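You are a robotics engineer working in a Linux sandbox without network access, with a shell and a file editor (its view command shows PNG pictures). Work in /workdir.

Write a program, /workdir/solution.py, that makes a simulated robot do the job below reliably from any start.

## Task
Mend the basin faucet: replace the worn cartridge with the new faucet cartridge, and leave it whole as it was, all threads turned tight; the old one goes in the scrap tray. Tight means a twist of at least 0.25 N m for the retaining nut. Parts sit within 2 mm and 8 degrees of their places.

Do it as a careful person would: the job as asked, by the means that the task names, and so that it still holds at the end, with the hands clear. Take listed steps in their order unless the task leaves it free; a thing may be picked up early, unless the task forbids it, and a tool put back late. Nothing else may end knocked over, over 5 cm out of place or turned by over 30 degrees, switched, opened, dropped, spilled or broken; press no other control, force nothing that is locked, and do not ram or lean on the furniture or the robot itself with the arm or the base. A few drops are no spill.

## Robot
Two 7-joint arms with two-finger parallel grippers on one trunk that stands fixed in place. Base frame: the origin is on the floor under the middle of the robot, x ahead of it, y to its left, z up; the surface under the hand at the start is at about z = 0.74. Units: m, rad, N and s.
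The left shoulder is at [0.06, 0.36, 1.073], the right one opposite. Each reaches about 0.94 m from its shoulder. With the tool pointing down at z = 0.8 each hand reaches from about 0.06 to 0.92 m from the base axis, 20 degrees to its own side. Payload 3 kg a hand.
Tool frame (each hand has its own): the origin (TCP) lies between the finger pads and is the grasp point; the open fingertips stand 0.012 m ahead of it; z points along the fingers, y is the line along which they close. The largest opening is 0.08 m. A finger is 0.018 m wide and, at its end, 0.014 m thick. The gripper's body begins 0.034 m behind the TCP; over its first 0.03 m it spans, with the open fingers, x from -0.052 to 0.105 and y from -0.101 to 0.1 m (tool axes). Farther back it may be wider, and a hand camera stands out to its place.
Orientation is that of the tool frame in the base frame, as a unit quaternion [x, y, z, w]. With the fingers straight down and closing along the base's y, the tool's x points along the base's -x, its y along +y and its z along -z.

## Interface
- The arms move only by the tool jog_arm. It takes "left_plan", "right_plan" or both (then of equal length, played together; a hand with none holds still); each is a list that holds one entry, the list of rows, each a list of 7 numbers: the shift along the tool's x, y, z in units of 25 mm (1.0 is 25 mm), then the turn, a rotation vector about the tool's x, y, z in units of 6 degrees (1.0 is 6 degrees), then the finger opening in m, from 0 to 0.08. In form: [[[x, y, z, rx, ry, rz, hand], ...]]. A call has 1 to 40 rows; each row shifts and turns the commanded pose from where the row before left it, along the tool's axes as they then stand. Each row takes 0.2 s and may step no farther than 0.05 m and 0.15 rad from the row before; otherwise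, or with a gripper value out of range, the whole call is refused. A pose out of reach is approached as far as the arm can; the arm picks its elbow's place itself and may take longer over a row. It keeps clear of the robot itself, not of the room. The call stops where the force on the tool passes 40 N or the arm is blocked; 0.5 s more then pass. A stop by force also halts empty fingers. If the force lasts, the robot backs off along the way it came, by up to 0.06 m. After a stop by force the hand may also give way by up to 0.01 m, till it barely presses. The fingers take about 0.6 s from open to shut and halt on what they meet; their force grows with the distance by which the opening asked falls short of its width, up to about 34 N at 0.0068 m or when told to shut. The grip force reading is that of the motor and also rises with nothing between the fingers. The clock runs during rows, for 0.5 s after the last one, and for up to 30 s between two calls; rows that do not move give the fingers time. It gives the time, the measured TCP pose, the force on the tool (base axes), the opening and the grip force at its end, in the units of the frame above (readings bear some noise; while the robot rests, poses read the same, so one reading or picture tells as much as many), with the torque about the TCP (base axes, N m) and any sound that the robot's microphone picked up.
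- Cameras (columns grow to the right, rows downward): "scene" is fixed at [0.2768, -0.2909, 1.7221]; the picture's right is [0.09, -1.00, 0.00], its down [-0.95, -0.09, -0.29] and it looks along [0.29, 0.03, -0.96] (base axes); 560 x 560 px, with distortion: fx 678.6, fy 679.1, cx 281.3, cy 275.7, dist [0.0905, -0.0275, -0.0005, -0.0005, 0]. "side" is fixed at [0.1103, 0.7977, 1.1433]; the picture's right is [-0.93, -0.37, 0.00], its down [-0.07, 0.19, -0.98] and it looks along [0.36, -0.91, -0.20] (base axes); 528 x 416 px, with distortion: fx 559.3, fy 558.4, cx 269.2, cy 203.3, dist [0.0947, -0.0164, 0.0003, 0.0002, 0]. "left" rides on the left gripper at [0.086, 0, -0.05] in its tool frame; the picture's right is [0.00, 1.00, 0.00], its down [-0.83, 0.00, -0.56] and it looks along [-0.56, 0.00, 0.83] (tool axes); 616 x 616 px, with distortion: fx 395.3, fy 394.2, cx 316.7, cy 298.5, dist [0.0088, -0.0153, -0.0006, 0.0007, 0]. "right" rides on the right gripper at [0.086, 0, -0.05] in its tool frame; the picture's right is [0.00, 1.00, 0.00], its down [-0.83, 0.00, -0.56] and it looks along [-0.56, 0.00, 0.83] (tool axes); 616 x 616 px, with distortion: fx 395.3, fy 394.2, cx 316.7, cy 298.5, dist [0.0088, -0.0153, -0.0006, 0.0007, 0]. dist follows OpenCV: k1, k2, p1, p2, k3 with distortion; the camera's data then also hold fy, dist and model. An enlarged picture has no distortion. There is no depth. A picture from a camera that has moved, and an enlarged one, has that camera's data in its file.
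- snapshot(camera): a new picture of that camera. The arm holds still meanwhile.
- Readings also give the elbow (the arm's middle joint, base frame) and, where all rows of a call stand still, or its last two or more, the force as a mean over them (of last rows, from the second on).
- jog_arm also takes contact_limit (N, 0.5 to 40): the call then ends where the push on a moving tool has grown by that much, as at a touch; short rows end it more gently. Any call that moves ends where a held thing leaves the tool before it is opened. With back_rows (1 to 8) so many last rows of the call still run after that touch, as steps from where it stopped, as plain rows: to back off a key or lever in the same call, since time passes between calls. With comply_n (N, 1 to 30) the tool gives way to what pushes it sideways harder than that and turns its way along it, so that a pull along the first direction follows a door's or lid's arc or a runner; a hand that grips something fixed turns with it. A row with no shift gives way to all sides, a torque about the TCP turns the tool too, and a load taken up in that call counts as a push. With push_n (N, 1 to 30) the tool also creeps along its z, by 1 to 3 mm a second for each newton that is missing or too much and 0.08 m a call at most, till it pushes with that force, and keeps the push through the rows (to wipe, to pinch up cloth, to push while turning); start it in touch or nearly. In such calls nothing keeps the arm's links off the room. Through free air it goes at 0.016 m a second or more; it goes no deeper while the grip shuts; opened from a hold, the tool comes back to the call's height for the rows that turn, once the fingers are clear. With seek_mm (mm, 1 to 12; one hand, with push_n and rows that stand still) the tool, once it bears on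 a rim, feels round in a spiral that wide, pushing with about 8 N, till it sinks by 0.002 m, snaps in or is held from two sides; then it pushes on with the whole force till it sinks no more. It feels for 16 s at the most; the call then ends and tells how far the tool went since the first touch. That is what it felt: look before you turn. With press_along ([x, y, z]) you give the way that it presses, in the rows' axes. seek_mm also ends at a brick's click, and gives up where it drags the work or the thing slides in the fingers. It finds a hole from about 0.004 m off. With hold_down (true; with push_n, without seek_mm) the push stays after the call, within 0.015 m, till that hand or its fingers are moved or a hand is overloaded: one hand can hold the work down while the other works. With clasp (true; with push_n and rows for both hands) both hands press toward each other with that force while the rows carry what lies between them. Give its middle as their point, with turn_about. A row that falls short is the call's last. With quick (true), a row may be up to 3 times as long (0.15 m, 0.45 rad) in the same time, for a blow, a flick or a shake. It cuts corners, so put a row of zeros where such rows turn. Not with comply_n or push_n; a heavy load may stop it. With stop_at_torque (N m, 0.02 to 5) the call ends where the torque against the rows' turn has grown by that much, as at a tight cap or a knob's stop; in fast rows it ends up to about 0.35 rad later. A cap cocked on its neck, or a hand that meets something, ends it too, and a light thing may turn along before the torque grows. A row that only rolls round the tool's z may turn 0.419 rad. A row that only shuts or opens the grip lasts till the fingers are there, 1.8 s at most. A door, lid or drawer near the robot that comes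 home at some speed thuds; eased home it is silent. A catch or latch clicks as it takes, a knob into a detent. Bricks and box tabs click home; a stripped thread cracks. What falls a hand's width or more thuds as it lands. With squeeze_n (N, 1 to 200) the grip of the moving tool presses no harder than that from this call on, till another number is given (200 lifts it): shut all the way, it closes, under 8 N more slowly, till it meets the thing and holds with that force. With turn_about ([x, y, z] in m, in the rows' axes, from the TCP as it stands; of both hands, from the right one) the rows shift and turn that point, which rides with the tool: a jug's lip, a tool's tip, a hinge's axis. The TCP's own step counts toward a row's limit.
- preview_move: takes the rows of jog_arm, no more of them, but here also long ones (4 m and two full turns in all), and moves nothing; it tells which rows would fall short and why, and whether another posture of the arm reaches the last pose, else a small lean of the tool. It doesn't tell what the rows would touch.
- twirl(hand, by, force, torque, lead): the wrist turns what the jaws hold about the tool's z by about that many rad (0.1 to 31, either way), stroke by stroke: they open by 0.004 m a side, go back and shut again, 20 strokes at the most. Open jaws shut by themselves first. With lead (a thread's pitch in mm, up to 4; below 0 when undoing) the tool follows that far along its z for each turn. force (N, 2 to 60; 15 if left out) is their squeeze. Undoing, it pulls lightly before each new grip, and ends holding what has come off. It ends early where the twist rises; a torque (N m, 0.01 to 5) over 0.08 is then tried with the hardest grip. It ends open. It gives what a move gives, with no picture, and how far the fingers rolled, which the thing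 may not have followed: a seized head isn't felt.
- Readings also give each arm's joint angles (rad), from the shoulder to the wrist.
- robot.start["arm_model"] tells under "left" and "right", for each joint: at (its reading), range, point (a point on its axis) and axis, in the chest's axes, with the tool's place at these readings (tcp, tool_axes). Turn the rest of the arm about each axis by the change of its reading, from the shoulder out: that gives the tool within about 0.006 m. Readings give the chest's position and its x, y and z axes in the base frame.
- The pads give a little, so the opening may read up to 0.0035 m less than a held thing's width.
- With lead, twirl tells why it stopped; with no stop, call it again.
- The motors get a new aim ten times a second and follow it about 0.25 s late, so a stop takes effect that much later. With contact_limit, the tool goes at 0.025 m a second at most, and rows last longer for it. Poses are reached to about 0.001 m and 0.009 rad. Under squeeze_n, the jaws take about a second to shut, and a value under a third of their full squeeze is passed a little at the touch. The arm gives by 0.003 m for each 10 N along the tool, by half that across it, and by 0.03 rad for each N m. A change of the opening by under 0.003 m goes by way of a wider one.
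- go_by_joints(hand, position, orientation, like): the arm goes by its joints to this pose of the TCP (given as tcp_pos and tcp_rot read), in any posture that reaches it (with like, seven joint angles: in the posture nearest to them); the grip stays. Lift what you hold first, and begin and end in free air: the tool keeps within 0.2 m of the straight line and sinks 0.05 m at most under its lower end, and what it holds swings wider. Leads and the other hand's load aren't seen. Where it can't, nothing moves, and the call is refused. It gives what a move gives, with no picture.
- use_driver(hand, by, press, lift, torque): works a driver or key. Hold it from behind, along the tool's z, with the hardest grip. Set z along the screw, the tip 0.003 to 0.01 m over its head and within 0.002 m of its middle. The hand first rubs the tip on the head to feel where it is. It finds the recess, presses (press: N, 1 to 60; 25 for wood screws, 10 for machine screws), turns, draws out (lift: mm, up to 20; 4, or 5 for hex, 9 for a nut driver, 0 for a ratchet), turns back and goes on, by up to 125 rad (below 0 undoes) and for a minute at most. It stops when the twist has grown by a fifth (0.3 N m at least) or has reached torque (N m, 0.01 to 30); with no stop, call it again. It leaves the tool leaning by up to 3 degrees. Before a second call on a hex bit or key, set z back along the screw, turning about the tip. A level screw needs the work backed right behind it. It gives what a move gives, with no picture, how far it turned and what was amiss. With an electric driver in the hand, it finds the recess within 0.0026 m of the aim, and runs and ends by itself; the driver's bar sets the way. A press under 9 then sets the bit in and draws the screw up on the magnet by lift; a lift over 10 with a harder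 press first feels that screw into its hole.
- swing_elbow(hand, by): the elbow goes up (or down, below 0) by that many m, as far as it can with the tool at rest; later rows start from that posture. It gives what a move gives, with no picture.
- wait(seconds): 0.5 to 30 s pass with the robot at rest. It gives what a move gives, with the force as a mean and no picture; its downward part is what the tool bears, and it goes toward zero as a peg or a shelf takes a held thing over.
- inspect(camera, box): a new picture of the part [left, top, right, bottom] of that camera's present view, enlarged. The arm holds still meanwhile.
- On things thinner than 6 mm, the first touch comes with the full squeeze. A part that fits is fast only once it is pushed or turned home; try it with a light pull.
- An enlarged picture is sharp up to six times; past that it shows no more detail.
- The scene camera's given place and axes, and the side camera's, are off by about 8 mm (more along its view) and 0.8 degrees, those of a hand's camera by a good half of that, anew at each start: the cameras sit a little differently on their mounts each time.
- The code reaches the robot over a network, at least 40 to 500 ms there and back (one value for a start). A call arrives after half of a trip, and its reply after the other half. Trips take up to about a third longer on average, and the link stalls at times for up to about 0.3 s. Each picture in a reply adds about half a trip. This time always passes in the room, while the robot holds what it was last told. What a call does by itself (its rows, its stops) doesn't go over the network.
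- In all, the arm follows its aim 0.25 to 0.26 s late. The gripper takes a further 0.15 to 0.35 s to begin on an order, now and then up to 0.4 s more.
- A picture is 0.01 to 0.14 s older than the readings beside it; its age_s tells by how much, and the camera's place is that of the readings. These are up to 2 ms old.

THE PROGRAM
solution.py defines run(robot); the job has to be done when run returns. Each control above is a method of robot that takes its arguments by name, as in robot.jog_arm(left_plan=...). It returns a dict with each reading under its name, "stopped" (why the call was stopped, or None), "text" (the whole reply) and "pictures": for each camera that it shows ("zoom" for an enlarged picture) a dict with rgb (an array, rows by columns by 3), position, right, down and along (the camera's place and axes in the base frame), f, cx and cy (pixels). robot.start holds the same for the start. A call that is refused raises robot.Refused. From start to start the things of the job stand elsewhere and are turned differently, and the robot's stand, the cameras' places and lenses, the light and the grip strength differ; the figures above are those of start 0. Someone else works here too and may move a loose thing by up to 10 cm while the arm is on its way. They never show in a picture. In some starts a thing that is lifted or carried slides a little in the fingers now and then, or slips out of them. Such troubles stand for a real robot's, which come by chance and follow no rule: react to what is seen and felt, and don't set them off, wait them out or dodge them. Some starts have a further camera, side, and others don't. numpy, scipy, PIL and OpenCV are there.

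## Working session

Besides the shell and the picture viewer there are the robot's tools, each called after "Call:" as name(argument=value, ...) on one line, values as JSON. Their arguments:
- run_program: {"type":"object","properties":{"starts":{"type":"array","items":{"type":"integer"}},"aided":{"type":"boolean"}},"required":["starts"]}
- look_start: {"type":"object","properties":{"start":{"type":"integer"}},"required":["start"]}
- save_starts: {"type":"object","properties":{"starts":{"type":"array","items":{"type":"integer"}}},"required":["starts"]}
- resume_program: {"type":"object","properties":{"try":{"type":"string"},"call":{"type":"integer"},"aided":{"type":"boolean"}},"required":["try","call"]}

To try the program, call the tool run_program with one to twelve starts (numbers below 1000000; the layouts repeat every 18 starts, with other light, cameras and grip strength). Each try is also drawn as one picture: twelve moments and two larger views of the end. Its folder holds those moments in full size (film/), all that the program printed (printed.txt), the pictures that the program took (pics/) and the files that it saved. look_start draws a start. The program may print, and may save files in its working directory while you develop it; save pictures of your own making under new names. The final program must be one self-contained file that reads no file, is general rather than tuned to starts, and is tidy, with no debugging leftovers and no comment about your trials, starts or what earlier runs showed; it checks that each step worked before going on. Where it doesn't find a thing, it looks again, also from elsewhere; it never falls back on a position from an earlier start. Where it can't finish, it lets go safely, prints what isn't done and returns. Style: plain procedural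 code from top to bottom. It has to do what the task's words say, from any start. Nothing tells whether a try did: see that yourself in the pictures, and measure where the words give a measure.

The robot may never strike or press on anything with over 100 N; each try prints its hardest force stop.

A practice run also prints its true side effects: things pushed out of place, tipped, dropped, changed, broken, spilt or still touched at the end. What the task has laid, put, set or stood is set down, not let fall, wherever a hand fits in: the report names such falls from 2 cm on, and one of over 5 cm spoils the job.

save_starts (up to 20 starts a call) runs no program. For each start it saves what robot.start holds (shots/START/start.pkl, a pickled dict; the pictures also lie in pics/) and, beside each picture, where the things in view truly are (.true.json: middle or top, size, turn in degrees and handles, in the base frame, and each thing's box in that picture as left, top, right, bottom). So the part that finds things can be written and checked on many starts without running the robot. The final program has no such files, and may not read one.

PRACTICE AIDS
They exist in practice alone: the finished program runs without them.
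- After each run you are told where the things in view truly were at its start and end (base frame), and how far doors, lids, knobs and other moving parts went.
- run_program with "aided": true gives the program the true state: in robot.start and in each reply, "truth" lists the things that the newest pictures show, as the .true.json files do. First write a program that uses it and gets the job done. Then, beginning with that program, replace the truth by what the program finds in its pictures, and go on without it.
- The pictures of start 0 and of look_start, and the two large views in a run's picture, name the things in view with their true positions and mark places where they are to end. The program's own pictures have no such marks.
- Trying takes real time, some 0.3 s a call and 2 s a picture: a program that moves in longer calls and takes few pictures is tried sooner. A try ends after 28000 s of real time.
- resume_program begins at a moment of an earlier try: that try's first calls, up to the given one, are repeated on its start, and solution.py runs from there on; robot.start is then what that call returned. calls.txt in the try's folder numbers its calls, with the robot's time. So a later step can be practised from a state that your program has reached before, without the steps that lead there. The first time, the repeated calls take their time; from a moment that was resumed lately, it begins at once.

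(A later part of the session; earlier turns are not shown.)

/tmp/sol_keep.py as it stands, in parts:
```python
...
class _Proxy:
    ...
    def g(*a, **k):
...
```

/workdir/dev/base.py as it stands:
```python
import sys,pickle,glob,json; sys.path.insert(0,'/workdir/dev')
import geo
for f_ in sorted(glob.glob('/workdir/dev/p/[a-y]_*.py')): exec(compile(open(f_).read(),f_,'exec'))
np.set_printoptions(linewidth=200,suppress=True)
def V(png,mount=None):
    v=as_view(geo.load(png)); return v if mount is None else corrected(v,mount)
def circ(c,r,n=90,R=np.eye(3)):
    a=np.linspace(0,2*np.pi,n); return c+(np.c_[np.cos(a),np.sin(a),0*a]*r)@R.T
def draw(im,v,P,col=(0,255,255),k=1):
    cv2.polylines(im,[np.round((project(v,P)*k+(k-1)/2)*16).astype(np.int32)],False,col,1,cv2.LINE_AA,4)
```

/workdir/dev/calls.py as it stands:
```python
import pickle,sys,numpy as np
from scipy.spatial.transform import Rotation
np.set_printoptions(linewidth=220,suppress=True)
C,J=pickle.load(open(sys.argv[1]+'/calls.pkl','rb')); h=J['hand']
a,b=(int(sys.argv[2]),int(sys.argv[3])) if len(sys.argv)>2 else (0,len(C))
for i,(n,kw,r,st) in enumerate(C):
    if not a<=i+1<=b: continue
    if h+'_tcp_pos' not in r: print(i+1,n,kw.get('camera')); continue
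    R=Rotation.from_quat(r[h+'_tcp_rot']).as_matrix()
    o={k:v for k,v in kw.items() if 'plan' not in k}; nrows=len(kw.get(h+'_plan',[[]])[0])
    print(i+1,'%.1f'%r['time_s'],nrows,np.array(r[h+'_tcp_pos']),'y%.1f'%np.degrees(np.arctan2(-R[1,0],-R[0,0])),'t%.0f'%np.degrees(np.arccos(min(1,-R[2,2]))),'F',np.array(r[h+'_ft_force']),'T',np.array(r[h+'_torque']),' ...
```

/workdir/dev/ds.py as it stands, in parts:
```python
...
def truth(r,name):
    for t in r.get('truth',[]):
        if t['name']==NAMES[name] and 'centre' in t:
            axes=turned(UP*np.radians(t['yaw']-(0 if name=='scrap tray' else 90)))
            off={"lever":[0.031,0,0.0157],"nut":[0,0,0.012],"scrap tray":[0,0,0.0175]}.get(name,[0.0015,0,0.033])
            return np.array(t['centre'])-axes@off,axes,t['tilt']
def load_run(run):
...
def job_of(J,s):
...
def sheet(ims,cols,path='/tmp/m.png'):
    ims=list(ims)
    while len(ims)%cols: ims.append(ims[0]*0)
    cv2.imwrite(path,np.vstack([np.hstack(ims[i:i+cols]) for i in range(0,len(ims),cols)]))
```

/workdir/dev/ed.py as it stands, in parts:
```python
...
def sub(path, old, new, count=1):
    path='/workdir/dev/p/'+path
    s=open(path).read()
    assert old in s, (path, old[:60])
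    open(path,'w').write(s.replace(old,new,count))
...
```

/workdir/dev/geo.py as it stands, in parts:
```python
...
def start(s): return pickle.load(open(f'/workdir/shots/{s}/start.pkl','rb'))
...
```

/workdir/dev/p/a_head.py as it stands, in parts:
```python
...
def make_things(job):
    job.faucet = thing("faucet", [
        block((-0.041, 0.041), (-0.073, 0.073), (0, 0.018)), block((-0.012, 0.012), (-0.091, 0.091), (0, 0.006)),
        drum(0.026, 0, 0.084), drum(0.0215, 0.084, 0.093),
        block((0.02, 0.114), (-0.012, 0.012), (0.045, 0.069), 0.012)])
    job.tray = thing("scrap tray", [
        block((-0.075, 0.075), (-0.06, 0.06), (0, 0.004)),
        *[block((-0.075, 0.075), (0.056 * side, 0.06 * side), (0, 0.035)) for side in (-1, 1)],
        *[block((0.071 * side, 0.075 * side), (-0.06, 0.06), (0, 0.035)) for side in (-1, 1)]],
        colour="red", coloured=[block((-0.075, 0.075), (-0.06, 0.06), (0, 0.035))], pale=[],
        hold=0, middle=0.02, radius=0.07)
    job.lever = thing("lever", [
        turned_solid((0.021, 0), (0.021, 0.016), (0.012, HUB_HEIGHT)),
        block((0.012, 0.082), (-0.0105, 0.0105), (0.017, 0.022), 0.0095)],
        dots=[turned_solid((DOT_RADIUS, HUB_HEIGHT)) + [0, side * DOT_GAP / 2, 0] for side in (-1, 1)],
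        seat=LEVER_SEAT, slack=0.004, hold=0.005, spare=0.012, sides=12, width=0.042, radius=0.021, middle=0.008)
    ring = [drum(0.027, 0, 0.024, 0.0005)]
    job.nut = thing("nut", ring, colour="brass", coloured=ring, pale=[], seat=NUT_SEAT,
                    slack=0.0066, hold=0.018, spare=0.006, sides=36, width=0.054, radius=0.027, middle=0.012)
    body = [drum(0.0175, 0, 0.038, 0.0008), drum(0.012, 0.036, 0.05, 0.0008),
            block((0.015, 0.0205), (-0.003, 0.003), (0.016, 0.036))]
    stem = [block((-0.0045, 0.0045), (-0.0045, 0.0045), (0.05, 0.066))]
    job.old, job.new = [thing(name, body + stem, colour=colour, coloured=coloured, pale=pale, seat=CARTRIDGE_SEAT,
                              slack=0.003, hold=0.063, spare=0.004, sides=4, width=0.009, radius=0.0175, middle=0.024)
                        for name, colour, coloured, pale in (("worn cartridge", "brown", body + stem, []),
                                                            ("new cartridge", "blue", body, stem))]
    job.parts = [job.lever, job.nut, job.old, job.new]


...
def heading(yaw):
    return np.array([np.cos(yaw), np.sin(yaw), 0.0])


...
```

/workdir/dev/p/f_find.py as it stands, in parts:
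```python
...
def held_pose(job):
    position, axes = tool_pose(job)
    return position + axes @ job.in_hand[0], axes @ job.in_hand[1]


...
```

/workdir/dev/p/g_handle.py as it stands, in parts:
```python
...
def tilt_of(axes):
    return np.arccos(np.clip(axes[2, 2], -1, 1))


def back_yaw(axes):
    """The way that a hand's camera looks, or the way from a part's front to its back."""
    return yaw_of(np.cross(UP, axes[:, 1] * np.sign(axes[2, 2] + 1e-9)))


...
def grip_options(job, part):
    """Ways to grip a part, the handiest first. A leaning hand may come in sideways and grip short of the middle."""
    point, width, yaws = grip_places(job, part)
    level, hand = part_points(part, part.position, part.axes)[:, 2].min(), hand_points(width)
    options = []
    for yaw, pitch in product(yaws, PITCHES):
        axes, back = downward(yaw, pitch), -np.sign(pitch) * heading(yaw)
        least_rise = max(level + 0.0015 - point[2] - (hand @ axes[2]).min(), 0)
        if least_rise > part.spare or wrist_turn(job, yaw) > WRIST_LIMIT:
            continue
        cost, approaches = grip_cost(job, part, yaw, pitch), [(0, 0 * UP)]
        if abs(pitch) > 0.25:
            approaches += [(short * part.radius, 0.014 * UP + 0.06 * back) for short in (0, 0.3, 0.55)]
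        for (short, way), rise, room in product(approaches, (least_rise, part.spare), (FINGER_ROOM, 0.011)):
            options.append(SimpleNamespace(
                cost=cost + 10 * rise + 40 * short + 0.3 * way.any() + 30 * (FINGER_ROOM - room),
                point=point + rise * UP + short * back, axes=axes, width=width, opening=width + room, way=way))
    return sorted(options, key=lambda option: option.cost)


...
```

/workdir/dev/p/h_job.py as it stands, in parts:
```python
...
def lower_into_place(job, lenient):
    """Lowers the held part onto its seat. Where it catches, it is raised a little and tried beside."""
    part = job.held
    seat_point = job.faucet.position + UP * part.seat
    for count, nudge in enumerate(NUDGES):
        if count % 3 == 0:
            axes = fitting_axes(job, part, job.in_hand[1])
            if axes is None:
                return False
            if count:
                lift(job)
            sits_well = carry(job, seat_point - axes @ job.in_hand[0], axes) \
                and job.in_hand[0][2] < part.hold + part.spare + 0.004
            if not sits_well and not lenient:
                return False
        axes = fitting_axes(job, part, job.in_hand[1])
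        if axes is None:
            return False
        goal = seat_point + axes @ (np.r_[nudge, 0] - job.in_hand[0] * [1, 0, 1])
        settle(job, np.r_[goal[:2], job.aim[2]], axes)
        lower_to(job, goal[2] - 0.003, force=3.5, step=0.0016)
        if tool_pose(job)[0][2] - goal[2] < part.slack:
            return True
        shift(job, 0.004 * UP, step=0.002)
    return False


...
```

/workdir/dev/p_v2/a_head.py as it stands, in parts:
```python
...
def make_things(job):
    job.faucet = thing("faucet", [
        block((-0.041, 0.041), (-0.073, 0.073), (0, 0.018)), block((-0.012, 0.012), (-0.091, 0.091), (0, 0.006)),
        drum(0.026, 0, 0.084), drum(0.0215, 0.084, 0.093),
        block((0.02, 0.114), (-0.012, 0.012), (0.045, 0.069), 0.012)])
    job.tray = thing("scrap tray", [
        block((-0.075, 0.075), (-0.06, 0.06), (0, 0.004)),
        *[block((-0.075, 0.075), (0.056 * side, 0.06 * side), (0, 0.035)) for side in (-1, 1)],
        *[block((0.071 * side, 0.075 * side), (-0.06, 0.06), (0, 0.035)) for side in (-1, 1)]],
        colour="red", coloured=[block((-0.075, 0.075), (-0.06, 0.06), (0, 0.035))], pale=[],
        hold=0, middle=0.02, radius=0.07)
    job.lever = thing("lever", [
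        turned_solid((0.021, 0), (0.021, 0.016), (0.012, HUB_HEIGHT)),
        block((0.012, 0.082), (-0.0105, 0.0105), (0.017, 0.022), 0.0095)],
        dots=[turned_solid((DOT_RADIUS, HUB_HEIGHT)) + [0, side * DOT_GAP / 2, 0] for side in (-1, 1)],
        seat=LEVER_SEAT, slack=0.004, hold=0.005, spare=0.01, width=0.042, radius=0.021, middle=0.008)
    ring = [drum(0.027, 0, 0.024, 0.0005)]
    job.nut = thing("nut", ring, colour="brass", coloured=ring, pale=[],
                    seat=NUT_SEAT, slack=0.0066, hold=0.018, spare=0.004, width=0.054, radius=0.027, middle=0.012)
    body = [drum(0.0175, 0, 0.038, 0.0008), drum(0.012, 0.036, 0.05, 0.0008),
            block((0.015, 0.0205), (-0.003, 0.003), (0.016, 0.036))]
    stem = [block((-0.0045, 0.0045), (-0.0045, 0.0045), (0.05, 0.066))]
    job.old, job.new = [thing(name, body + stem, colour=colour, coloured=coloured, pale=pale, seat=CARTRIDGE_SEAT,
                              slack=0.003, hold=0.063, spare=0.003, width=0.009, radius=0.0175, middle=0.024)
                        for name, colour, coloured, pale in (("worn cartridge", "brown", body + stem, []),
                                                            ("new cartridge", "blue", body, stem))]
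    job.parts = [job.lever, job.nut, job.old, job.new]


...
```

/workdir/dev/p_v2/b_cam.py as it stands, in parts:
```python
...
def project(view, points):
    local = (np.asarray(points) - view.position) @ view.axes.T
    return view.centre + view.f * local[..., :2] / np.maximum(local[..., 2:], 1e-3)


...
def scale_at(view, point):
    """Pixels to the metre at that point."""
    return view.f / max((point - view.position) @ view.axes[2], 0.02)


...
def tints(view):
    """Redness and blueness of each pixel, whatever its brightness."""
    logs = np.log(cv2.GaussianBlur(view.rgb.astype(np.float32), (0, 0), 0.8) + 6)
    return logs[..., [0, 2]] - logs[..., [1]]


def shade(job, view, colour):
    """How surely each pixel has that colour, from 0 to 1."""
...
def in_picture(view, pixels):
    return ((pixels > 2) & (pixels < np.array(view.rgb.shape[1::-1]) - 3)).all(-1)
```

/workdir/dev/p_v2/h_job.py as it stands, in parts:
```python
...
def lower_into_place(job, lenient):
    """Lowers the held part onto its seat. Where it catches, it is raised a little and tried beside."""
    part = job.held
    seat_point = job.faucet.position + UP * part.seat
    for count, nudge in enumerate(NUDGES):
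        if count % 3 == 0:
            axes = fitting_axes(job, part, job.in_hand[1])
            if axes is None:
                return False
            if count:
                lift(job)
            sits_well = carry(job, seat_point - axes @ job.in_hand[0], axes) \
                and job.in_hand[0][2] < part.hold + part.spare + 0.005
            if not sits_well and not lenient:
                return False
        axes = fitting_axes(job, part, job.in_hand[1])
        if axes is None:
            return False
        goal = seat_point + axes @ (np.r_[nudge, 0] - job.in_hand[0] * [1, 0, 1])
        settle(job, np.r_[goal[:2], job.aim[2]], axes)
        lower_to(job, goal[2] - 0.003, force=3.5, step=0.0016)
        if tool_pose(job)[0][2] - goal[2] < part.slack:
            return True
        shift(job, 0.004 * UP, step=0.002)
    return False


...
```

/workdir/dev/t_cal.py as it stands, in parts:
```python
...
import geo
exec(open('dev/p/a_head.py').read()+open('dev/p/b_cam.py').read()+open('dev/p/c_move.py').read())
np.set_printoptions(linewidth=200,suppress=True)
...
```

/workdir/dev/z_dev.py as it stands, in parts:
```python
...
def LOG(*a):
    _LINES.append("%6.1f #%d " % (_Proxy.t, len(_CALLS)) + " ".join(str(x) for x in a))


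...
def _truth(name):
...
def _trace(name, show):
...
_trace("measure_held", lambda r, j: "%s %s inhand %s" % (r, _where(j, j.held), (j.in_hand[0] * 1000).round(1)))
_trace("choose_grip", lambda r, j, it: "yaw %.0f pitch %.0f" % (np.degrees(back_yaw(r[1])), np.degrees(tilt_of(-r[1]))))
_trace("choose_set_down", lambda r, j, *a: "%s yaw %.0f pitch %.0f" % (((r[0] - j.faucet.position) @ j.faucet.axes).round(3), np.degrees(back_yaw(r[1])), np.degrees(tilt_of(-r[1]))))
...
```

```bash
cd /workdir && cat > /tmp/e3.py <<'E'
exec(open('/workdir/dev/ed.py').read())
sub('a_head.py','hold=0.018, spare=0.006','hold=0.018, spare=0.004')
sub('a_head.py','hold=0.063, spare=0.004','hold=0.063, spare=0.003')
sub('a_head.py','hold=0.005, spare=0.012','hold=0.005, spare=0.01')
sub('h_job.py','part.hold + part.spare + 0.004','part.hold + part.spare + 0.005')
sub('g_handle.py','''        if least_rise > part.spare or''','''        most_rise = part.spare + 0.007 * abs(pitch)
        if least_rise > most_rise or''')
sub('g_handle.py','(least_rise, part.spare)','(least_rise, most_rise)')
E
python3 /tmp/e3.py
python3 - <<'E'
s=open('/workdir/dev/z_dev.py').read()
s=s.replace('''_trace("choose_grip", lambda r, j, it: "yaw %.0f pitch %.0f" % (np.degrees(back_yaw(r[1])), np.degrees(tilt_of(-r[1]))))''',
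'''_pitch = lambda a: np.degrees(np.arcsin(a[:, 2] @ heading(back_yaw(a))))
_trace("choose_grip", lambda r, j, it: "yaw %.0f pitch %.0f way %d cost %.2f" % (np.degrees(back_yaw(r.axes)), _pitch(r.axes), r.way.any(), r.cost))''')
s=s.replace('np.degrees(back_yaw(r[1])), np.degrees(tilt_of(-r[1]))))','np.degrees(back_yaw(r[1])), _pitch(r[1])))')
open('/workdir/dev/z_dev.py','w').write(s)
E
cat > dev/x_drop.py <<'E'


# practice only: lets parts go in mid-carry
DROPS = {("lever", 6): 1, ("nut", 5): 1, ("worn cartridge", 4): 1, ("new cartridge", 3): 1, ("nut", 2): 0, ("lever", 1): 0}
_plain_jog = jog
_rng = []


def jog(job, rows, **options):
    key = job.held and (job.held.name, len(job.to_do))
    if not _rng:
        _rng.append(np.random.default_rng(int(job.robot.start["pictures"]["scene"]["rgb"].sum())))
    if key and DROPS.get(key) and options.get("contact_limit") == 8 and len(rows) > 12:
        DROPS[key] -= 1
        k = int(_rng[0].uniform(0.1, 0.6) * len(rows))
        _plain_jog(job, rows[:k], **options)
        job.robot.jog_arm(**{job.hand + "_plan": [[[0, 0, 0, 0, 0, 0, min(0.08, job.held.width + 0.03)]] * 3]})
        LOG("DROP", key, "from", ((held_pose(job)[0] - job.faucet.position) @ job.faucet.axes * 1000).round())
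        for camera in ("scene", job.hand):
            job.robot.snapshot(camera=camera)
            t = _truth(job.held.name)
            if t:
                LOG("LANDED", ((t[0] - job.faucet.position) @ job.faucet.axes * 1000).round(), "yaw %.0f tilt %s" % (np.degrees(back_yaw(t[1]) - job.yaw), t[2]))
                break
        return _plain_jog(job, [[0, 0, 0, 0, 0, 0, job.opening]])
    return _plain_jog(job, rows, **options)
E
cat > dev/lg.sh <<'E'
# compact logs
for d in "$@"; do echo "== $d"; grep -vE "check_place True|lower_to|heard: (pop|snap)|measure_held True|measure_faucet|scrap tray|out of reach|press_lever_home True|lower_into_place True|do_up_nut True|the torque grew|ELBOW" $d/log.txt | sed 's/ cartridge//; s/choose_//; s/  */ /g; s/\[ /[/g; s/^ *[0-9.]* //' | cut -c1-130; done
E
sh dev/mk.sh dev/x_drop.py
```

```text
(no output)
```

Call:
run_program(starts=[0,6,11,14], aided=true)

```text
start 0: the program ran to its end; ended at 155 s after 69 calls; force stops 0; side effects: none; picture: runs/031_start0/film.png
truly, at the start (base frame, m): faucet cartridge middle [0.546, -0.277, 0.773], turned -152.0 degrees; retaining nut middle [0.64, -0.32, 0.839], turned -90.0 degrees; faucet lever middle [0.609, -0.32, 0.88], turned -90.0 degrees; worn cartridge middle [0.638, -0.32, 0.843], turned -90.0 degrees; scrap tray top [0.554, -0.123, 0.744], turned -123.0 degrees; number zero tile middle [0.525, 0.017, 0.789], turned -90.0 degrees; number three tile middle [0.525, 0.058, 0.789], turned -90.0 degrees; number nine tile middle [0.525, 0.099, 0.789], turned -90.0 degrees; number one tile middle [0.525, 0.14, 0.789], turned -90.0 degrees; oak number board middle [0.65, 0.14, 0.757], turned -90.0 degrees; scrap tray middle [0.554, -0.123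, 0.757], turned -123.0 degrees; number six tile middle [0.525, 0.181, 0.789], turned -90.0 degrees; tile holder middle [0.525, 0.14, 0.754], turned -90.0 degrees; number zero tile middle [0.525, 0.222, 0.789], turned -90.0 degrees; measuring jug middle [0.22, -0.773, 1.02], turned 180.0 degrees; number eight tile middle [0.525, 0.263, 0.789], turned -90.0 degrees
truly, at the end (base frame, m): faucet cartridge middle [0.451, -0.267, 0.773], turned -151.0 degrees; retaining nut middle [0.64, -0.32, 0.839], turned -90.0 degrees; faucet lever middle [0.496, -0.354, 0.752], turned -103.0 degrees; worn cartridge middle [0.638, -0.32, 0.843], turned -90.0 degrees; scrap tray top [0.554, -0.123, 0.744], turned -123.0 degrees; number six tile middle [0.525, 0.181, 0.789], turned -90.0 degrees; number zero tile middle [0.525, 0.222, 0.789], turned -90.0 degrees; number one tile middle [0.525, 0.14, 0.789], turned -90.0 degrees; number eight tile middle [0.525, 0.263, 0.789], turned -90.0 degrees; number nine tile middle [0.525, 0.099, 0.789], turned -90.0 degrees; number three tile middle [0.525, 0.058, 0.789], turned -90.0 degrees; number zero tile middle [0.525, 0.017, 0.789], turned -90.0 degrees; tile holder middle [0.525, 0.14, 0.754], turned -90.0 degrees
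Stopped: the lever was not found
Not done: take the lever off; take the nut off; put the worn cartridge in the scrap tray; put the new cartridge in; screw the nut tight; press the lever on

start 6: the program ran to its end; ended at 797 s after 377 calls; force stops 1, the hardest at 40 N; side effects: none; picture: runs/031_start6/film.png
truly, at the start (base frame, m): faucet cartridge middle [0.405, -0.22, 0.773], turned 171.0 degrees; retaining nut middle [0.54, -0.32, 0.839], turned -90.0 degrees; faucet lever middle [0.509, -0.32, 0.88], turned -90.0 degrees; worn cartridge middle [0.538, -0.32, 0.843], turned -90.0 degrees; scrap tray top [0.575, -0.13, 0.744], turned -87.0 degrees; number zero tile middle [0.425, 0.017, 0.789], turned -90.0 degrees; number three tile middle [0.425, 0.058, 0.789], turned -90.0 degrees; number nine tile middle [0.425, 0.099, 0.789], turned -90.0 degrees; number one tile middle [0.425, 0.14, 0.789], turned -90.0 degrees; oak number board middle [0.55, 0.14, 0.757], turned -90.0 degrees; number six tile middle [0.425, 0.181, 0.789], turned -90.0 degrees; scrap tray middle [0.575, -0.13, 0.757], turned -87.0 degrees; tile holder middle [0.425, 0.14, 0.754], turned -90.0 degrees; number zero tile middle [0.425, 0.222, 0.789], turned -90.0 degrees; measuring jug middle [0.12, -0.773, 1.02], turned 180.0 degrees
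truly, at the end (base frame, m): faucet cartridge middle [0.538, -0.32, 0.843], turned -90.0 degrees; retaining nut middle [0.54, -0.32, 0.839], turned -146.0 degrees; faucet lever middle [0.374, -0.341, 0.751], turned -76.0 degrees; worn cartridge middle [0.591, -0.156, 0.763], turned -157.0 degrees; scrap tray top [0.575, -0.13, 0.744], turned -87.0 degrees; scrap tray middle [0.575, -0.13, 0.757], turned -87.0 degrees; number six tile middle [0.425, 0.181, 0.789], turned -90.0 degrees; number one tile middle [0.425, 0.14, 0.789], turned -90.0 degrees; number zero tile middle [0.425, 0.222, 0.789], turned -90.0 degrees; number nine tile middle [0.425, 0.099, 0.789], turned -90.0 degrees; number eight tile middle [0.425, 0.263, 0.789], turned -90.0 degrees; number three tile middle [0.425, 0.058, 0.789], turned -90.0 degrees; number zero tile middle [0.425, 0.017, 0.789], turned -90.0 degrees; tile holder middle [0.425, 0.14, 0.754], turned -90.0 degrees; leaflet middle [0.781, -0.284, 0.873], turned -94.0 degrees
Stopped: the arm was stopped on its way: stopped in row 4 (right hand): the arm was blocked (forearm on something outside); the commanded pose is now the measured one
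Not done: press the lever on

start 11: the program ran to its end; ended at 128 s after 60 calls; force stops 0; side effects: none; picture: runs/031_start11/film.png
truly, at the start (base frame, m): faucet cartridge middle [0.496, -0.187, 0.773], turned -179.0 degrees; retaining nut middle [0.64, -0.32, 0.839], turned -90.0 degrees; faucet lever middle [0.609, -0.32, 0.88], turned -90.0 degrees; worn cartridge middle [0.638, -0.32, 0.843], turned -90.0 degrees; scrap tray top [0.675, -0.13, 0.744], turned -87.0 degrees; number zero tile middle [0.525, 0.017, 0.789], turned -90.0 degrees; number three tile middle [0.525, 0.058, 0.789], turned -90.0 degrees; number nine tile middle [0.525, 0.099, 0.789], turned -90.0 degrees; number one tile middle [0.525, 0.14, 0.789], turned -90.0 degrees; number six tile middle [0.525, 0.181, 0.789], turned -90.0 degrees; tile holder middle [0.525, 0.14, 0.754], turned -90.0 degrees; oak number board middle [0.65, 0.14, 0.757], turned -90.0 degrees; number zero tile middle [0.525, 0.222, 0.789], turned -90.0 degrees; scrap tray middle [0.675, -0.13, 0.757], turned -87.0 degrees; number eight tile middle [0.525, 0.263, 0.789], turned -90.0 degrees; measuring jug middle [0.22, -0.773, 1.02], turned 180.0 degrees
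truly, at the end (base frame, m): faucet cartridge middle [0.496, -0.187, 0.773], turned -179.0 degrees; retaining nut middle [0.64, -0.32, 0.839], turned -90.0 degrees; faucet lever middle [0.47, -0.405, 0.752], turned 150.0 degrees; worn cartridge middle [0.638, -0.32, 0.843], turned -90.0 degrees; scrap tray top [0.675, -0.13, 0.744], turned -87.0 degrees; number six tile middle [0.525, 0.181, 0.789], turned -90.0 degrees; number one tile middle [0.525, 0.14, 0.789], turned -90.0 degrees; number zero tile middle [0.525, 0.222, 0.789], turned -90.0 degrees; number nine tile middle [0.525, 0.099, 0.789], turned -90.0 degrees; number eight tile middle [0.525, 0.263, 0.789], turned -90.0 degrees; number three tile middle [0.525, 0.058, 0.789], turned -90.0 degrees; number zero tile middle [0.525, 0.017, 0.789], turned -90.0 degrees; tile holder middle [0.525, 0.14, 0.754], turned -90.0 degrees
Stopped: the lever was not found
Not done: take the lever off; take the nut off; put the worn cartridge in the scrap tray; put the new cartridge in; screw the nut tight; press the lever on

start 14: the program ran to its end; ended at 132 s after 58 calls; force stops 0; side effects: none; picture: runs/031_start14/film.png
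truly, at the start (base frame, m): faucet cartridge middle [0.434, -0.181, 0.773], turned -111.0 degrees; retaining nut middle [0.54, -0.32, 0.839], turned -90.0 degrees; faucet lever middle [0.509, -0.32, 0.88], turned -90.0 degrees; worn cartridge middle [0.538, -0.32, 0.843], turned -90.0 degrees; scrap tray top [0.575, -0.13, 0.744], turned -87.0 degrees; number zero tile middle [0.425, 0.017, 0.789], turned -90.0 degrees; number three tile middle [0.425, 0.058, 0.789], turned -90.0 degrees; number nine tile middle [0.425, 0.099, 0.789], turned -90.0 degrees; number one tile middle [0.425, 0.14, 0.789], turned -90.0 degrees; measuring jug middle [0.12, -0.773, 1.02], turned 180.0 degrees; scrap tray middle [0.575, -0.13, 0.757], turned -87.0 degrees; number six tile middle [0.425, 0.181, 0.789], turned -90.0 degrees; oak number board middle [0.55, 0.14, 0.757], turned -90.0 degrees; tile holder middle [0.425, 0.14, 0.754], turned -90.0 degrees; leaflet middle [0.769, -0.346, 0.873], turned -88.0 degrees; number zero tile middle [0.425, 0.222, 0.789], turned -90.0 degrees
truly, at the end (base frame, m): faucet cartridge middle [0.434, -0.181, 0.773], turned -111.0 degrees; retaining nut middle [0.54, -0.32, 0.839], turned -90.0 degrees; faucet lever middle [0.392, -0.39, 0.752], turned 155.0 degrees; worn cartridge middle [0.538, -0.32, 0.843], turned -90.0 degrees; scrap tray top [0.575, -0.13, 0.744], turned -87.0 degrees; number one tile middle [0.425, 0.14, 0.789], turned -90.0 degrees; number nine tile middle [0.425, 0.099, 0.789], turned -90.0 degrees; number six tile middle [0.425, 0.181, 0.789], turned -90.0 degrees; number three tile middle [0.425, 0.058, 0.789], turned -90.0 degrees; number zero tile middle [0.425, 0.222, 0.789], turned -90.0 degrees; number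 zero tile middle [0.425, 0.017, 0.789], turned -90.0 degrees; tile holder middle [0.425, 0.14, 0.754], turned -90.0 degrees
Stopped: the lever was not found
Not done: take the lever off; take the nut off; put the worn cartridge in the scrap tray; put the new cartridge in; screw the nut tight; press the lever on
```

```bash
cd /workdir && sh dev/lg.sh runs/031_*
```

```text
== runs/031_start0
#31 find new at [93.7 -41.2 0. ] y-62 t0 ERR [-0.2 0.1 -0. ] y-0.3 truetilt 0
#37 set_down [0.071 0.089 0.012] yaw 65 pitch 0
#40 TEXT ['heard: thud']
#40 DROP ('lever', 6) from [32. 40. 137.]
#41 LANDED [113. 42. -4.] yaw -13 tilt 175
#42 !! travel Slipped()
#46 measure_lever FAILED
#46 find_on_faucet False lever at [0. 0. 124.] y0 t0 ERR [113.8 40.9 127.7] y12.6 truetilt 175
#66 measure_lever FAILED
#66 !! find GiveUp('the lever was not found')
#66 !! bring GiveUp('the lever was not found')
#69 END
== runs/031_start11
#31 find new at [142.9 -132.9 0. ] y-89 t0 ERR [-0.4 0.2 -0. ] y0.3 truetilt 0
#37 set_down [0.073 0.087 0.012] yaw 65 pitch 0
#40 DROP ('lever', 6) from [42. 51. 114.]
#41 LANDED [187. 110. -4.] yaw -121 tilt 175
#42 !! travel Slipped()
#58 !! find GiveUp('the lever was not found')
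#58 !! bring GiveUp('the lever was not found')
#60 END
== runs/031_start14
#31 find new at [104.8 -139.1 0. ] y-21 t0 ERR [0.2 0.5 -0.1] y-0.5 truetilt 0
#37 set_down [0.072 0.088 0.012] yaw 65 pitch 0
#40 TEXT ['heard: thud']
#40 DROP ('lever', 6) from [38. 47. 142.]
#41 LANDED [161. 98. -4.] yaw -115 tilt 175
#42 !! travel Slipped()
#56 !! find GiveUp('the lever was not found')
#56 !! bring GiveUp('the lever was not found')
#58 END
== runs/031_start6
#31 find new at [134.7 -99.2 0. ] y-99 t0 ERR [0.3 0.4 -0.1] y0.1 truetilt 0
#37 set_down [0.072 0.088 0.012] yaw 68 pitch 0
#40 TEXT ['heard: thud']
#40 DROP ('lever', 6) from [50. 62. 106.]
#41 LANDED [137. 21. -3.] yaw -6 tilt 15
#42 !! travel Slipped()
#54 find lever at [133.7 22.1 -0. ] y-4 t0 ERR [0.5 -0.2 -0.4] y-0.3 truetilt 0
#54 bring DONE lever
#94 set_down [0.08 0.088 0.018] yaw 68 pitch 0
#97 DROP ('nut', 5) from [42. 48. 101.]
#98 LANDED [115. 71. 0.] yaw -89 tilt 180
#99 !! travel Slipped()
#107 find nut at [114.3 70.9 24. ] y-97 t180 ERR [1. -0. 23.9] y-7.5 truetilt 180
#109 grip yaw 74 pitch 17 way 0 cost 2.41
#117 set_down [0.104 -0.199 0.031] yaw -12 pitch -57
#129 find nut at [89.5 -211.2 27. ] y-5 t90 ERR [12. -0.9 12.9] y-179.6 truetilt 90
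#132 grip yaw -5 pitch 34 way 0 cost 1.23
#140 set_down [0.151 -0.2 0.015] yaw 88 pitch -52
#141 travel BUMP
#152 find nut at [150.8 -194.5 0. ] y-100 t0 ERR [0.7 0.2 -0.1] y-21.9 truetilt 0
#152 bring DONE nut
#162 set_down [-0.036 -0.19 0.067] yaw -2 pitch 0
#164 DROP ('worn', 4) from [-10. -54. 110.]
#165 LANDED [-11. -60. 20.] yaw -1 tilt 0
#166 !! travel Slipped()
#171 find_on_faucet False worn at [-0.1 -0.4 64.4] y0 t0 ERR [-10.3 -59.4 44.3] y1.2 truetilt 0
#175 find worn at [-2.6 -75.4 35.5] y114 t90 ERR [-8. 15.6 15.4] y115.6 truetilt 0
#181 grip yaw 115 pitch -40 way 0 cost 0.24
#189 set_down [-0.039 -0.184 0.041] yaw 108 pitch 0
#191 measure_held False worn at [-30.1 -208. 95.3] y-72 t130 ERR [-8.9 24.7 31.2] y-55.0 truetilt 41 inhand [-24.3 0.6 -8.8]
#201 find worn at [-40. -195.1 21.5] y113 t90 ERR [-12.1 32.8 31.4] y-179.5 truetilt 90
#201 bring DONE worn
#205 find new at [134.7 -99. 0. ] y-99 t0 ERR [0.3 0.2 -0.1] y0.2 truetilt 0
#206 grip yaw -99 pitch 0 way 0 cost 0.02
#215 DROP ('new', 3) from [65. -48. 53.]
#216 LANDED [82. -38. 0.] yaw -48 tilt 0
#217 !! travel Slipped()
#217 !! lower_into_place Slipped()
#225 find new at [81.4 -38.3 0. ] y-48 t0 ERR [0.5 0.4 -0.1] y0.2 truetilt 0
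#226 grip yaw 42 pitch 0 way 0 cost 0.44
#243 find_on_faucet True new at [0.6 -0.4 69.6] y0 t0 ERR [-0. 0.6 -0.5] y0.2 truetilt 0
#243 bring DONE new
#247 find nut at [150.3 -194.4 0. ] y-112 t0 ERR [1.2 0.2 -0.1] y-33.9 truetilt 0
#248 grip yaw 8 pitch 0 way 0 cost 0.04
#299 find_on_faucet True nut at [-0.8 -0.2 86.5] y0 t0 ERR [0.9 0.4 -0.6] y56.2 truetilt 0
#299 bring DONE nut
#309 find lever at [141. 12.1 -0.4] y11 t0 ERR [0.6 0.8 -0.8] y0.5 truetilt 0
#310 grip yaw 11 pitch 29 way 0 cost 1.24
#315 FORCE stopped in row 9 (right hand): the force on the tool passed its limit at 40 N (t
#316 take_loose FAILED
#325 find lever at [141.4 12. -0.5] y11 t0 ERR [0.2 0.8 -0.9] y0.4 truetilt 0
#328 grip yaw 11 pitch 29 way 0 cost 1.64
#334 take_loose FAILED
#343 find lever at [141.4 12.1 -0. ] y11 t0 ERR [0.3 0.7 -0.4] y0.5 truetilt 0
#345 grip yaw -19 pitch 29 way 0 cost 1.24
#351 take_loose FAILED
#360 find lever at [141.2 12. -0.8] y11 t0 ERR [0.5 0.9 -1.2] y0.4 truetilt 0
#363 grip yaw 41 pitch 29 way 1 cost 1.79
#372 take_loose FAILED
#374 !! travel GiveUp('the arm was stopped on its way: stopped in row 4 (right hand): the arm was blocked (forearm on something ou
#374 !! find GiveUp('the arm was stopped on its way: stopped in row 4 (right hand): the arm was blocked (forearm on something outs
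#374 !! bring GiveUp('the arm was stopped on its way: stopped in row 4 (right hand): the arm was blocked (forearm on something out
#377 END
```

```bash
cd /workdir && cat > /tmp/l.py <<'E'
exec(open('/workdir/dev/ds.py').read())
ims=[]
for run in ('031_start0','031_start11','031_start14'):
    S,J=load_run('runs/'+run); got=[]
    for s in S:
        t=truth(s.reply,'lever')
        if s.cam!=J['hand'] or not t or t[2]<170: continue
        c=t[0]+t[1]@[0.031,0,0.0157]
        if not in_picture(s.view,project(s.view,c+np.array([[.05,.05,0],[-.05,-.05,0],[.05,-.05,0],[-.05,.05,0]]))).all(): continue
        got.append((scale_at(s.view,c),s.i,s,c))
    got.sort(key=lambda g:-g[0]); print(run,[(g[1],int(g[0])) for g in got])
    for k,i,s,c in got[:2]:
        job=job_of(J,s); c=project(s.view,c)
        M=np.array([[0.15*k/400,0,c[0]-0.075*k],[0,0.15*k/400,c[1]-0.075*k]])
        w=lambda im:cv2.warpAffine(im,M,(400,400),flags=cv2.INTER_CUBIC|cv2.WARP_INVERSE_MAP)
        ims.append(np.uint8(255*(w(s.view.rgb[:,:,::-1])/255.)**0.7))
        t=tints(s.view)-job.table_tint
        ims.append(w(np.uint8(np.clip(np.dstack([128+t[...,1]*300,255*shade(job,s.view,'table'),128+t[...,0]*300]),0,255))))
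    print(job.table_tint)
sheet(ims,4)
E
python3 /tmp/l.py; python3 dev/calls.py runs/031_start6 139 146 | grep -v "snap\|insp\|prev" | cut -c1-200; python3 dev/calls.py runs/031_start6 311 374 | grep -v "snap\|insp\|prev" | grep -E "t[23][0-9] " | cut -c1-210
```

```text
031_start0 [(62, 1656), (64, 1641), (52, 1639), (56, 1280), (50, 1265)]
[-0.16118816 -0.21409068]
031_start11 [(52, 1332), (48, 1287)]
[-0.15559249 -0.17536932]
031_start14 [(48, 1317), (52, 1280)]
[-0.13862821 -0.20687845]
139 302.1 3 [ 0.4379 -0.1084  0.7883] y-5.0 t34 F [-1.   0.4 -2.2] T [-0.01 -0.02  0.01] w 0.052 E [-0.03 -0.06  1.18]  
141 315.1 34 [ 0.3902 -0.1201  0.7755] y86.8 t50 F [-0.1  0.2 -1.8] T [ 0.04 -0.02 -0.03] w 0.052 E [ 0.02 -0.06  1.19] {'contact_limit': 8} stopped in row 34 (right hand): the force on the tool chang
142 316.5 4 [ 0.3899 -0.1201  0.7869] y86.8 t50 F [-0.5  0.6 -2.5] T [0.01 0.   0.04] w 0.052 E [ 0.02 -0.06  1.19] {'contact_limit': 12} 
144 318.3 3 [ 0.3888 -0.1205  0.7912] y87.3 t51 F [-0.4  0.2 -2. ] T [ 0.03  0.05 -0.01] w 0.052 E [ 0.01 -0.06  1.19] {'contact_limit': 8} 
146 320.5 18 [ 0.3893 -0.1201  0.7804] y87.4 t51 F [ 0.2 -0.2 -1.3] T [ 0.06 -0.01  0.03] w 0.052 E [ 0.02 -0.06  1.18] {'contact_limit': 4.0} stopped in row 6 (right hand): the force on the tool chan
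311 686.6 6 [ 0.3985 -0.3321  0.793 ] y11.7 t29 F [-0.2  0.6  0.3] T [-0.01  0.02 -0.01] w 0.0642 E [ 0.18 -0.26  1.36]  
314 688.5 1 [ 0.4005 -0.3324  0.7925] y11.7 t29 F [0.3 0.  0. ] T [-0.01  0.02  0.  ] w 0.0642 E [ 0.18 -0.27  1.36]  
315 691.0 9 [ 0.3992 -0.3327  0.7632] y11.7 t29 F [-0.5 -1.4 -0.3] T [-0.01 -0.02  0.  ] w 0.0642 E [ 0.2  -0.24  1.34] {'contact_limit': 5} stopped in row 9 (right hand): the force on the tool passed its limit
316 692.5 4 [ 0.3991 -0.3324  0.7827] y11.7 t29 F [ 0.4 -0.2 -0.3] T [0.   0.03 0.05] w 0.0642 E [ 0.19 -0.25  1.35]  
317 694.5 0 [ 0.3993 -0.3323  0.7833] y11.7 t29 F [ 1.4 -0.4  0.5] T [0.02 0.02 0.  ] w 0.0642 E [ 0.21 -0.31  1.36] {'hand': 'right', 'position': [0.39917, -0.33260999999999996, 0.78305], 'like': [0.4648422418
318 700.1 17 [ 0.4593 -0.3134  0.923 ] y17.8 t20 F [0.2 0.4 0.4] T [ 0.    0.03 -0.02] w 0.0803 E [ 0.12 -0.2   1.35]  
320 705.0 18 [ 0.3902 -0.2696  0.8387] y97.8 t20 F [0.2 0.6 0. ] T [ 0.03  0.01 -0.04] w 0.0803 E [ 0.08 -0.22  1.36]  
329 717.5 6 [ 0.3975 -0.3319  0.7936] y11.3 t29 F [0. 0. 0.] T [0.01 0.03 0.01] w 0.0642 E [ 0.17 -0.25  1.36]  
332 719.5 1 [ 0.3992 -0.3318  0.7935] y11.4 t29 F [ 0.6 -0.2 -0.4] T [0.01 0.01 0.02] w 0.0642 E [ 0.17 -0.25  1.36]  
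333 722.1 9 [ 0.3989 -0.3324  0.7631] y11.4 t29 F [-0.2  0.3  0.4] T [0.03 0.01 0.  ] w 0.0642 E [ 0.19 -0.21  1.33] {'contact_limit': 5} stopped in row 9 (right hand): the force on the tool changed by as muc
334 723.6 4 [ 0.3996 -0.3317  0.7837] y11.5 t29 F [-0.4 -0.5 -0.7] T [ 0.   -0.01  0.02] w 0.0642 E [ 0.18 -0.23  1.35]  
335 725.3 0 [ 0.3987 -0.3322  0.7833] y11.2 t29 F [-0.9  0.2 -0.2] T [ 0.   -0.01 -0.02] w 0.0642 E [ 0.13 -0.13  1.3 ] {'hand': 'right', 'position': [0.39910999999999996, -0.33219, 0.78328], 'like': [1.5989231
336 729.4 17 [ 0.4615 -0.3126  0.9233] y17.9 t20 F [ 0.7 -0.8  0.5] T [-0.01 -0.01  0.  ] w 0.0799 E [ 0.12 -0.21  1.36]  
338 734.2 18 [ 0.3925 -0.2696  0.8385] y97.8 t20 F [-0.2  0.3  0.2] T [-0.02  0.03 -0.02] w 0.0799 E [ 0.08 -0.22  1.37]  
346 747.2 11 [ 0.3984 -0.3317  0.8392] y-18.6 t29 F [ 0.4 -0.1 -0.8] T [ 0.    0.01 -0.01] w 0.0637 E [ 0.07 -0.14  1.31]  
349 749.2 1 [ 0.3984 -0.332   0.8392] y-18.5 t29 F [ 0.  -0.2 -0.3] T [0.   0.   0.01] w 0.0637 E [ 0.07 -0.14  1.31]  
350 753.9 21 [ 0.3993 -0.3324  0.7669] y-18.5 t29 F [0.1 0.6 1. ] T [-0.01 -0.04  0.01] w 0.0637 E [ 0.09 -0.07  1.23] {'contact_limit': 5} stopped in row 21 (right hand): the force on the tool changed by as mu
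351 755.4 4 [ 0.4002 -0.3318  0.7872] y-18.5 t29 F [-0.2 -0.2 -0.3] T [0.   0.   0.02] w 0.0637 E [ 0.08 -0.08  1.25]  
352 756.8 0 [ 0.3997 -0.3323  0.7873] y-18.6 t29 F [-0.4  0.2 -0.3] T [ 0.01  0.   -0.03] w 0.0637 E [ 0.04 -0.06  1.21] {'hand': 'right', 'position': [0.39957, -0.33221999999999996, 0.7869900000000001], 'like'
353 760.6 16 [ 0.4621 -0.3347  0.9236] y-2.0 t20 F [ 0.4 -1.1 -0.5] T [ 0.02 -0.04  0.  ] w 0.0799 E [ 0.14 -0.23  1.36]  
355 765.5 18 [ 0.4079 -0.3951  0.838 ] y-82.3 t20 F [-0.4  0.1 -0.2] T [-0.03  0.01  0.04] w 0.0799 E [ 0.17 -0.24  1.36]  
364 777.9 10 [ 0.3483 -0.3766  0.8067] y41.4 t29 F [1.8 0.6 0.1] T [-0.01  0.03  0.  ] w 0.0639 E [ 0.15 -0.35  1.38]  
367 779.8 1 [ 0.3503 -0.3751  0.8068] y41.4 t29 F [-0.6  0.1  1.4] T [-0.03 -0.01  0.01] w 0.0639 E [ 0.15 -0.35  1.39]  
368 782.2 9 [ 0.3509 -0.3751  0.771 ] y41.4 t29 F [-0.4  0.3 -0.6] T [0.03 0.04 0.02] w 0.0639 E [ 0.2  -0.28  1.36] {'contact_limit': 5} 
369 783.9 16 [ 0.3607 -0.3661  0.7684] y41.4 t29 F [1.1 0.5 0.1] T [0.01 0.02 0.  ] w 0.0639 E [ 0.2  -0.27  1.35] {'contact_limit': 5} stopped in row 5 (right hand): the force on the tool changed by as muc
370 785.4 1 [ 0.3607 -0.3666  0.7684] y41.4 t29 F [-0.1  0.2  0.2] T [-0.01  0.03  0.02] w 0.0341 E [ 0.2  -0.27  1.35]  
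371 786.6 1 [ 0.3608 -0.3666  0.7684] y41.4 t29 F [-0.2  0.5  0. ] T [-0.02  0.   -0.02] w 0.0643 E [ 0.2  -0.27  1.35]  
372 788.0 4 [ 0.3497 -0.3752  0.7715] y41.4 t29 F [-0.1 -0.5  0.5] T [ 0.01 -0.02 -0.02] w 0.0643 E [ 0.2  -0.28  1.36] {'contact_limit': 12} 
373 789.8 0 [ 0.3505 -0.3744  0.7716] y41.4 t29 F [ 0.1 -0.7 -0.1] T [-0.02  0.    0.03] w 0.0643 E [ 0.2  -0.32  1.36] {'hand': 'right', 'position': [0.35040679157580257, -0.37497372587304045, 0.77146942506110
374 792.9 17 [ 0.348  -0.3752  0.8306] y42.7 t28 F [ 0.   0.7 -0.5] T [ 0.05 -0.01 -0.01] w 0.0801 E [ 0.11 -0.42  1.39]  stopped in row 4 (right hand): the arm was blocked (forearm on somethi
```

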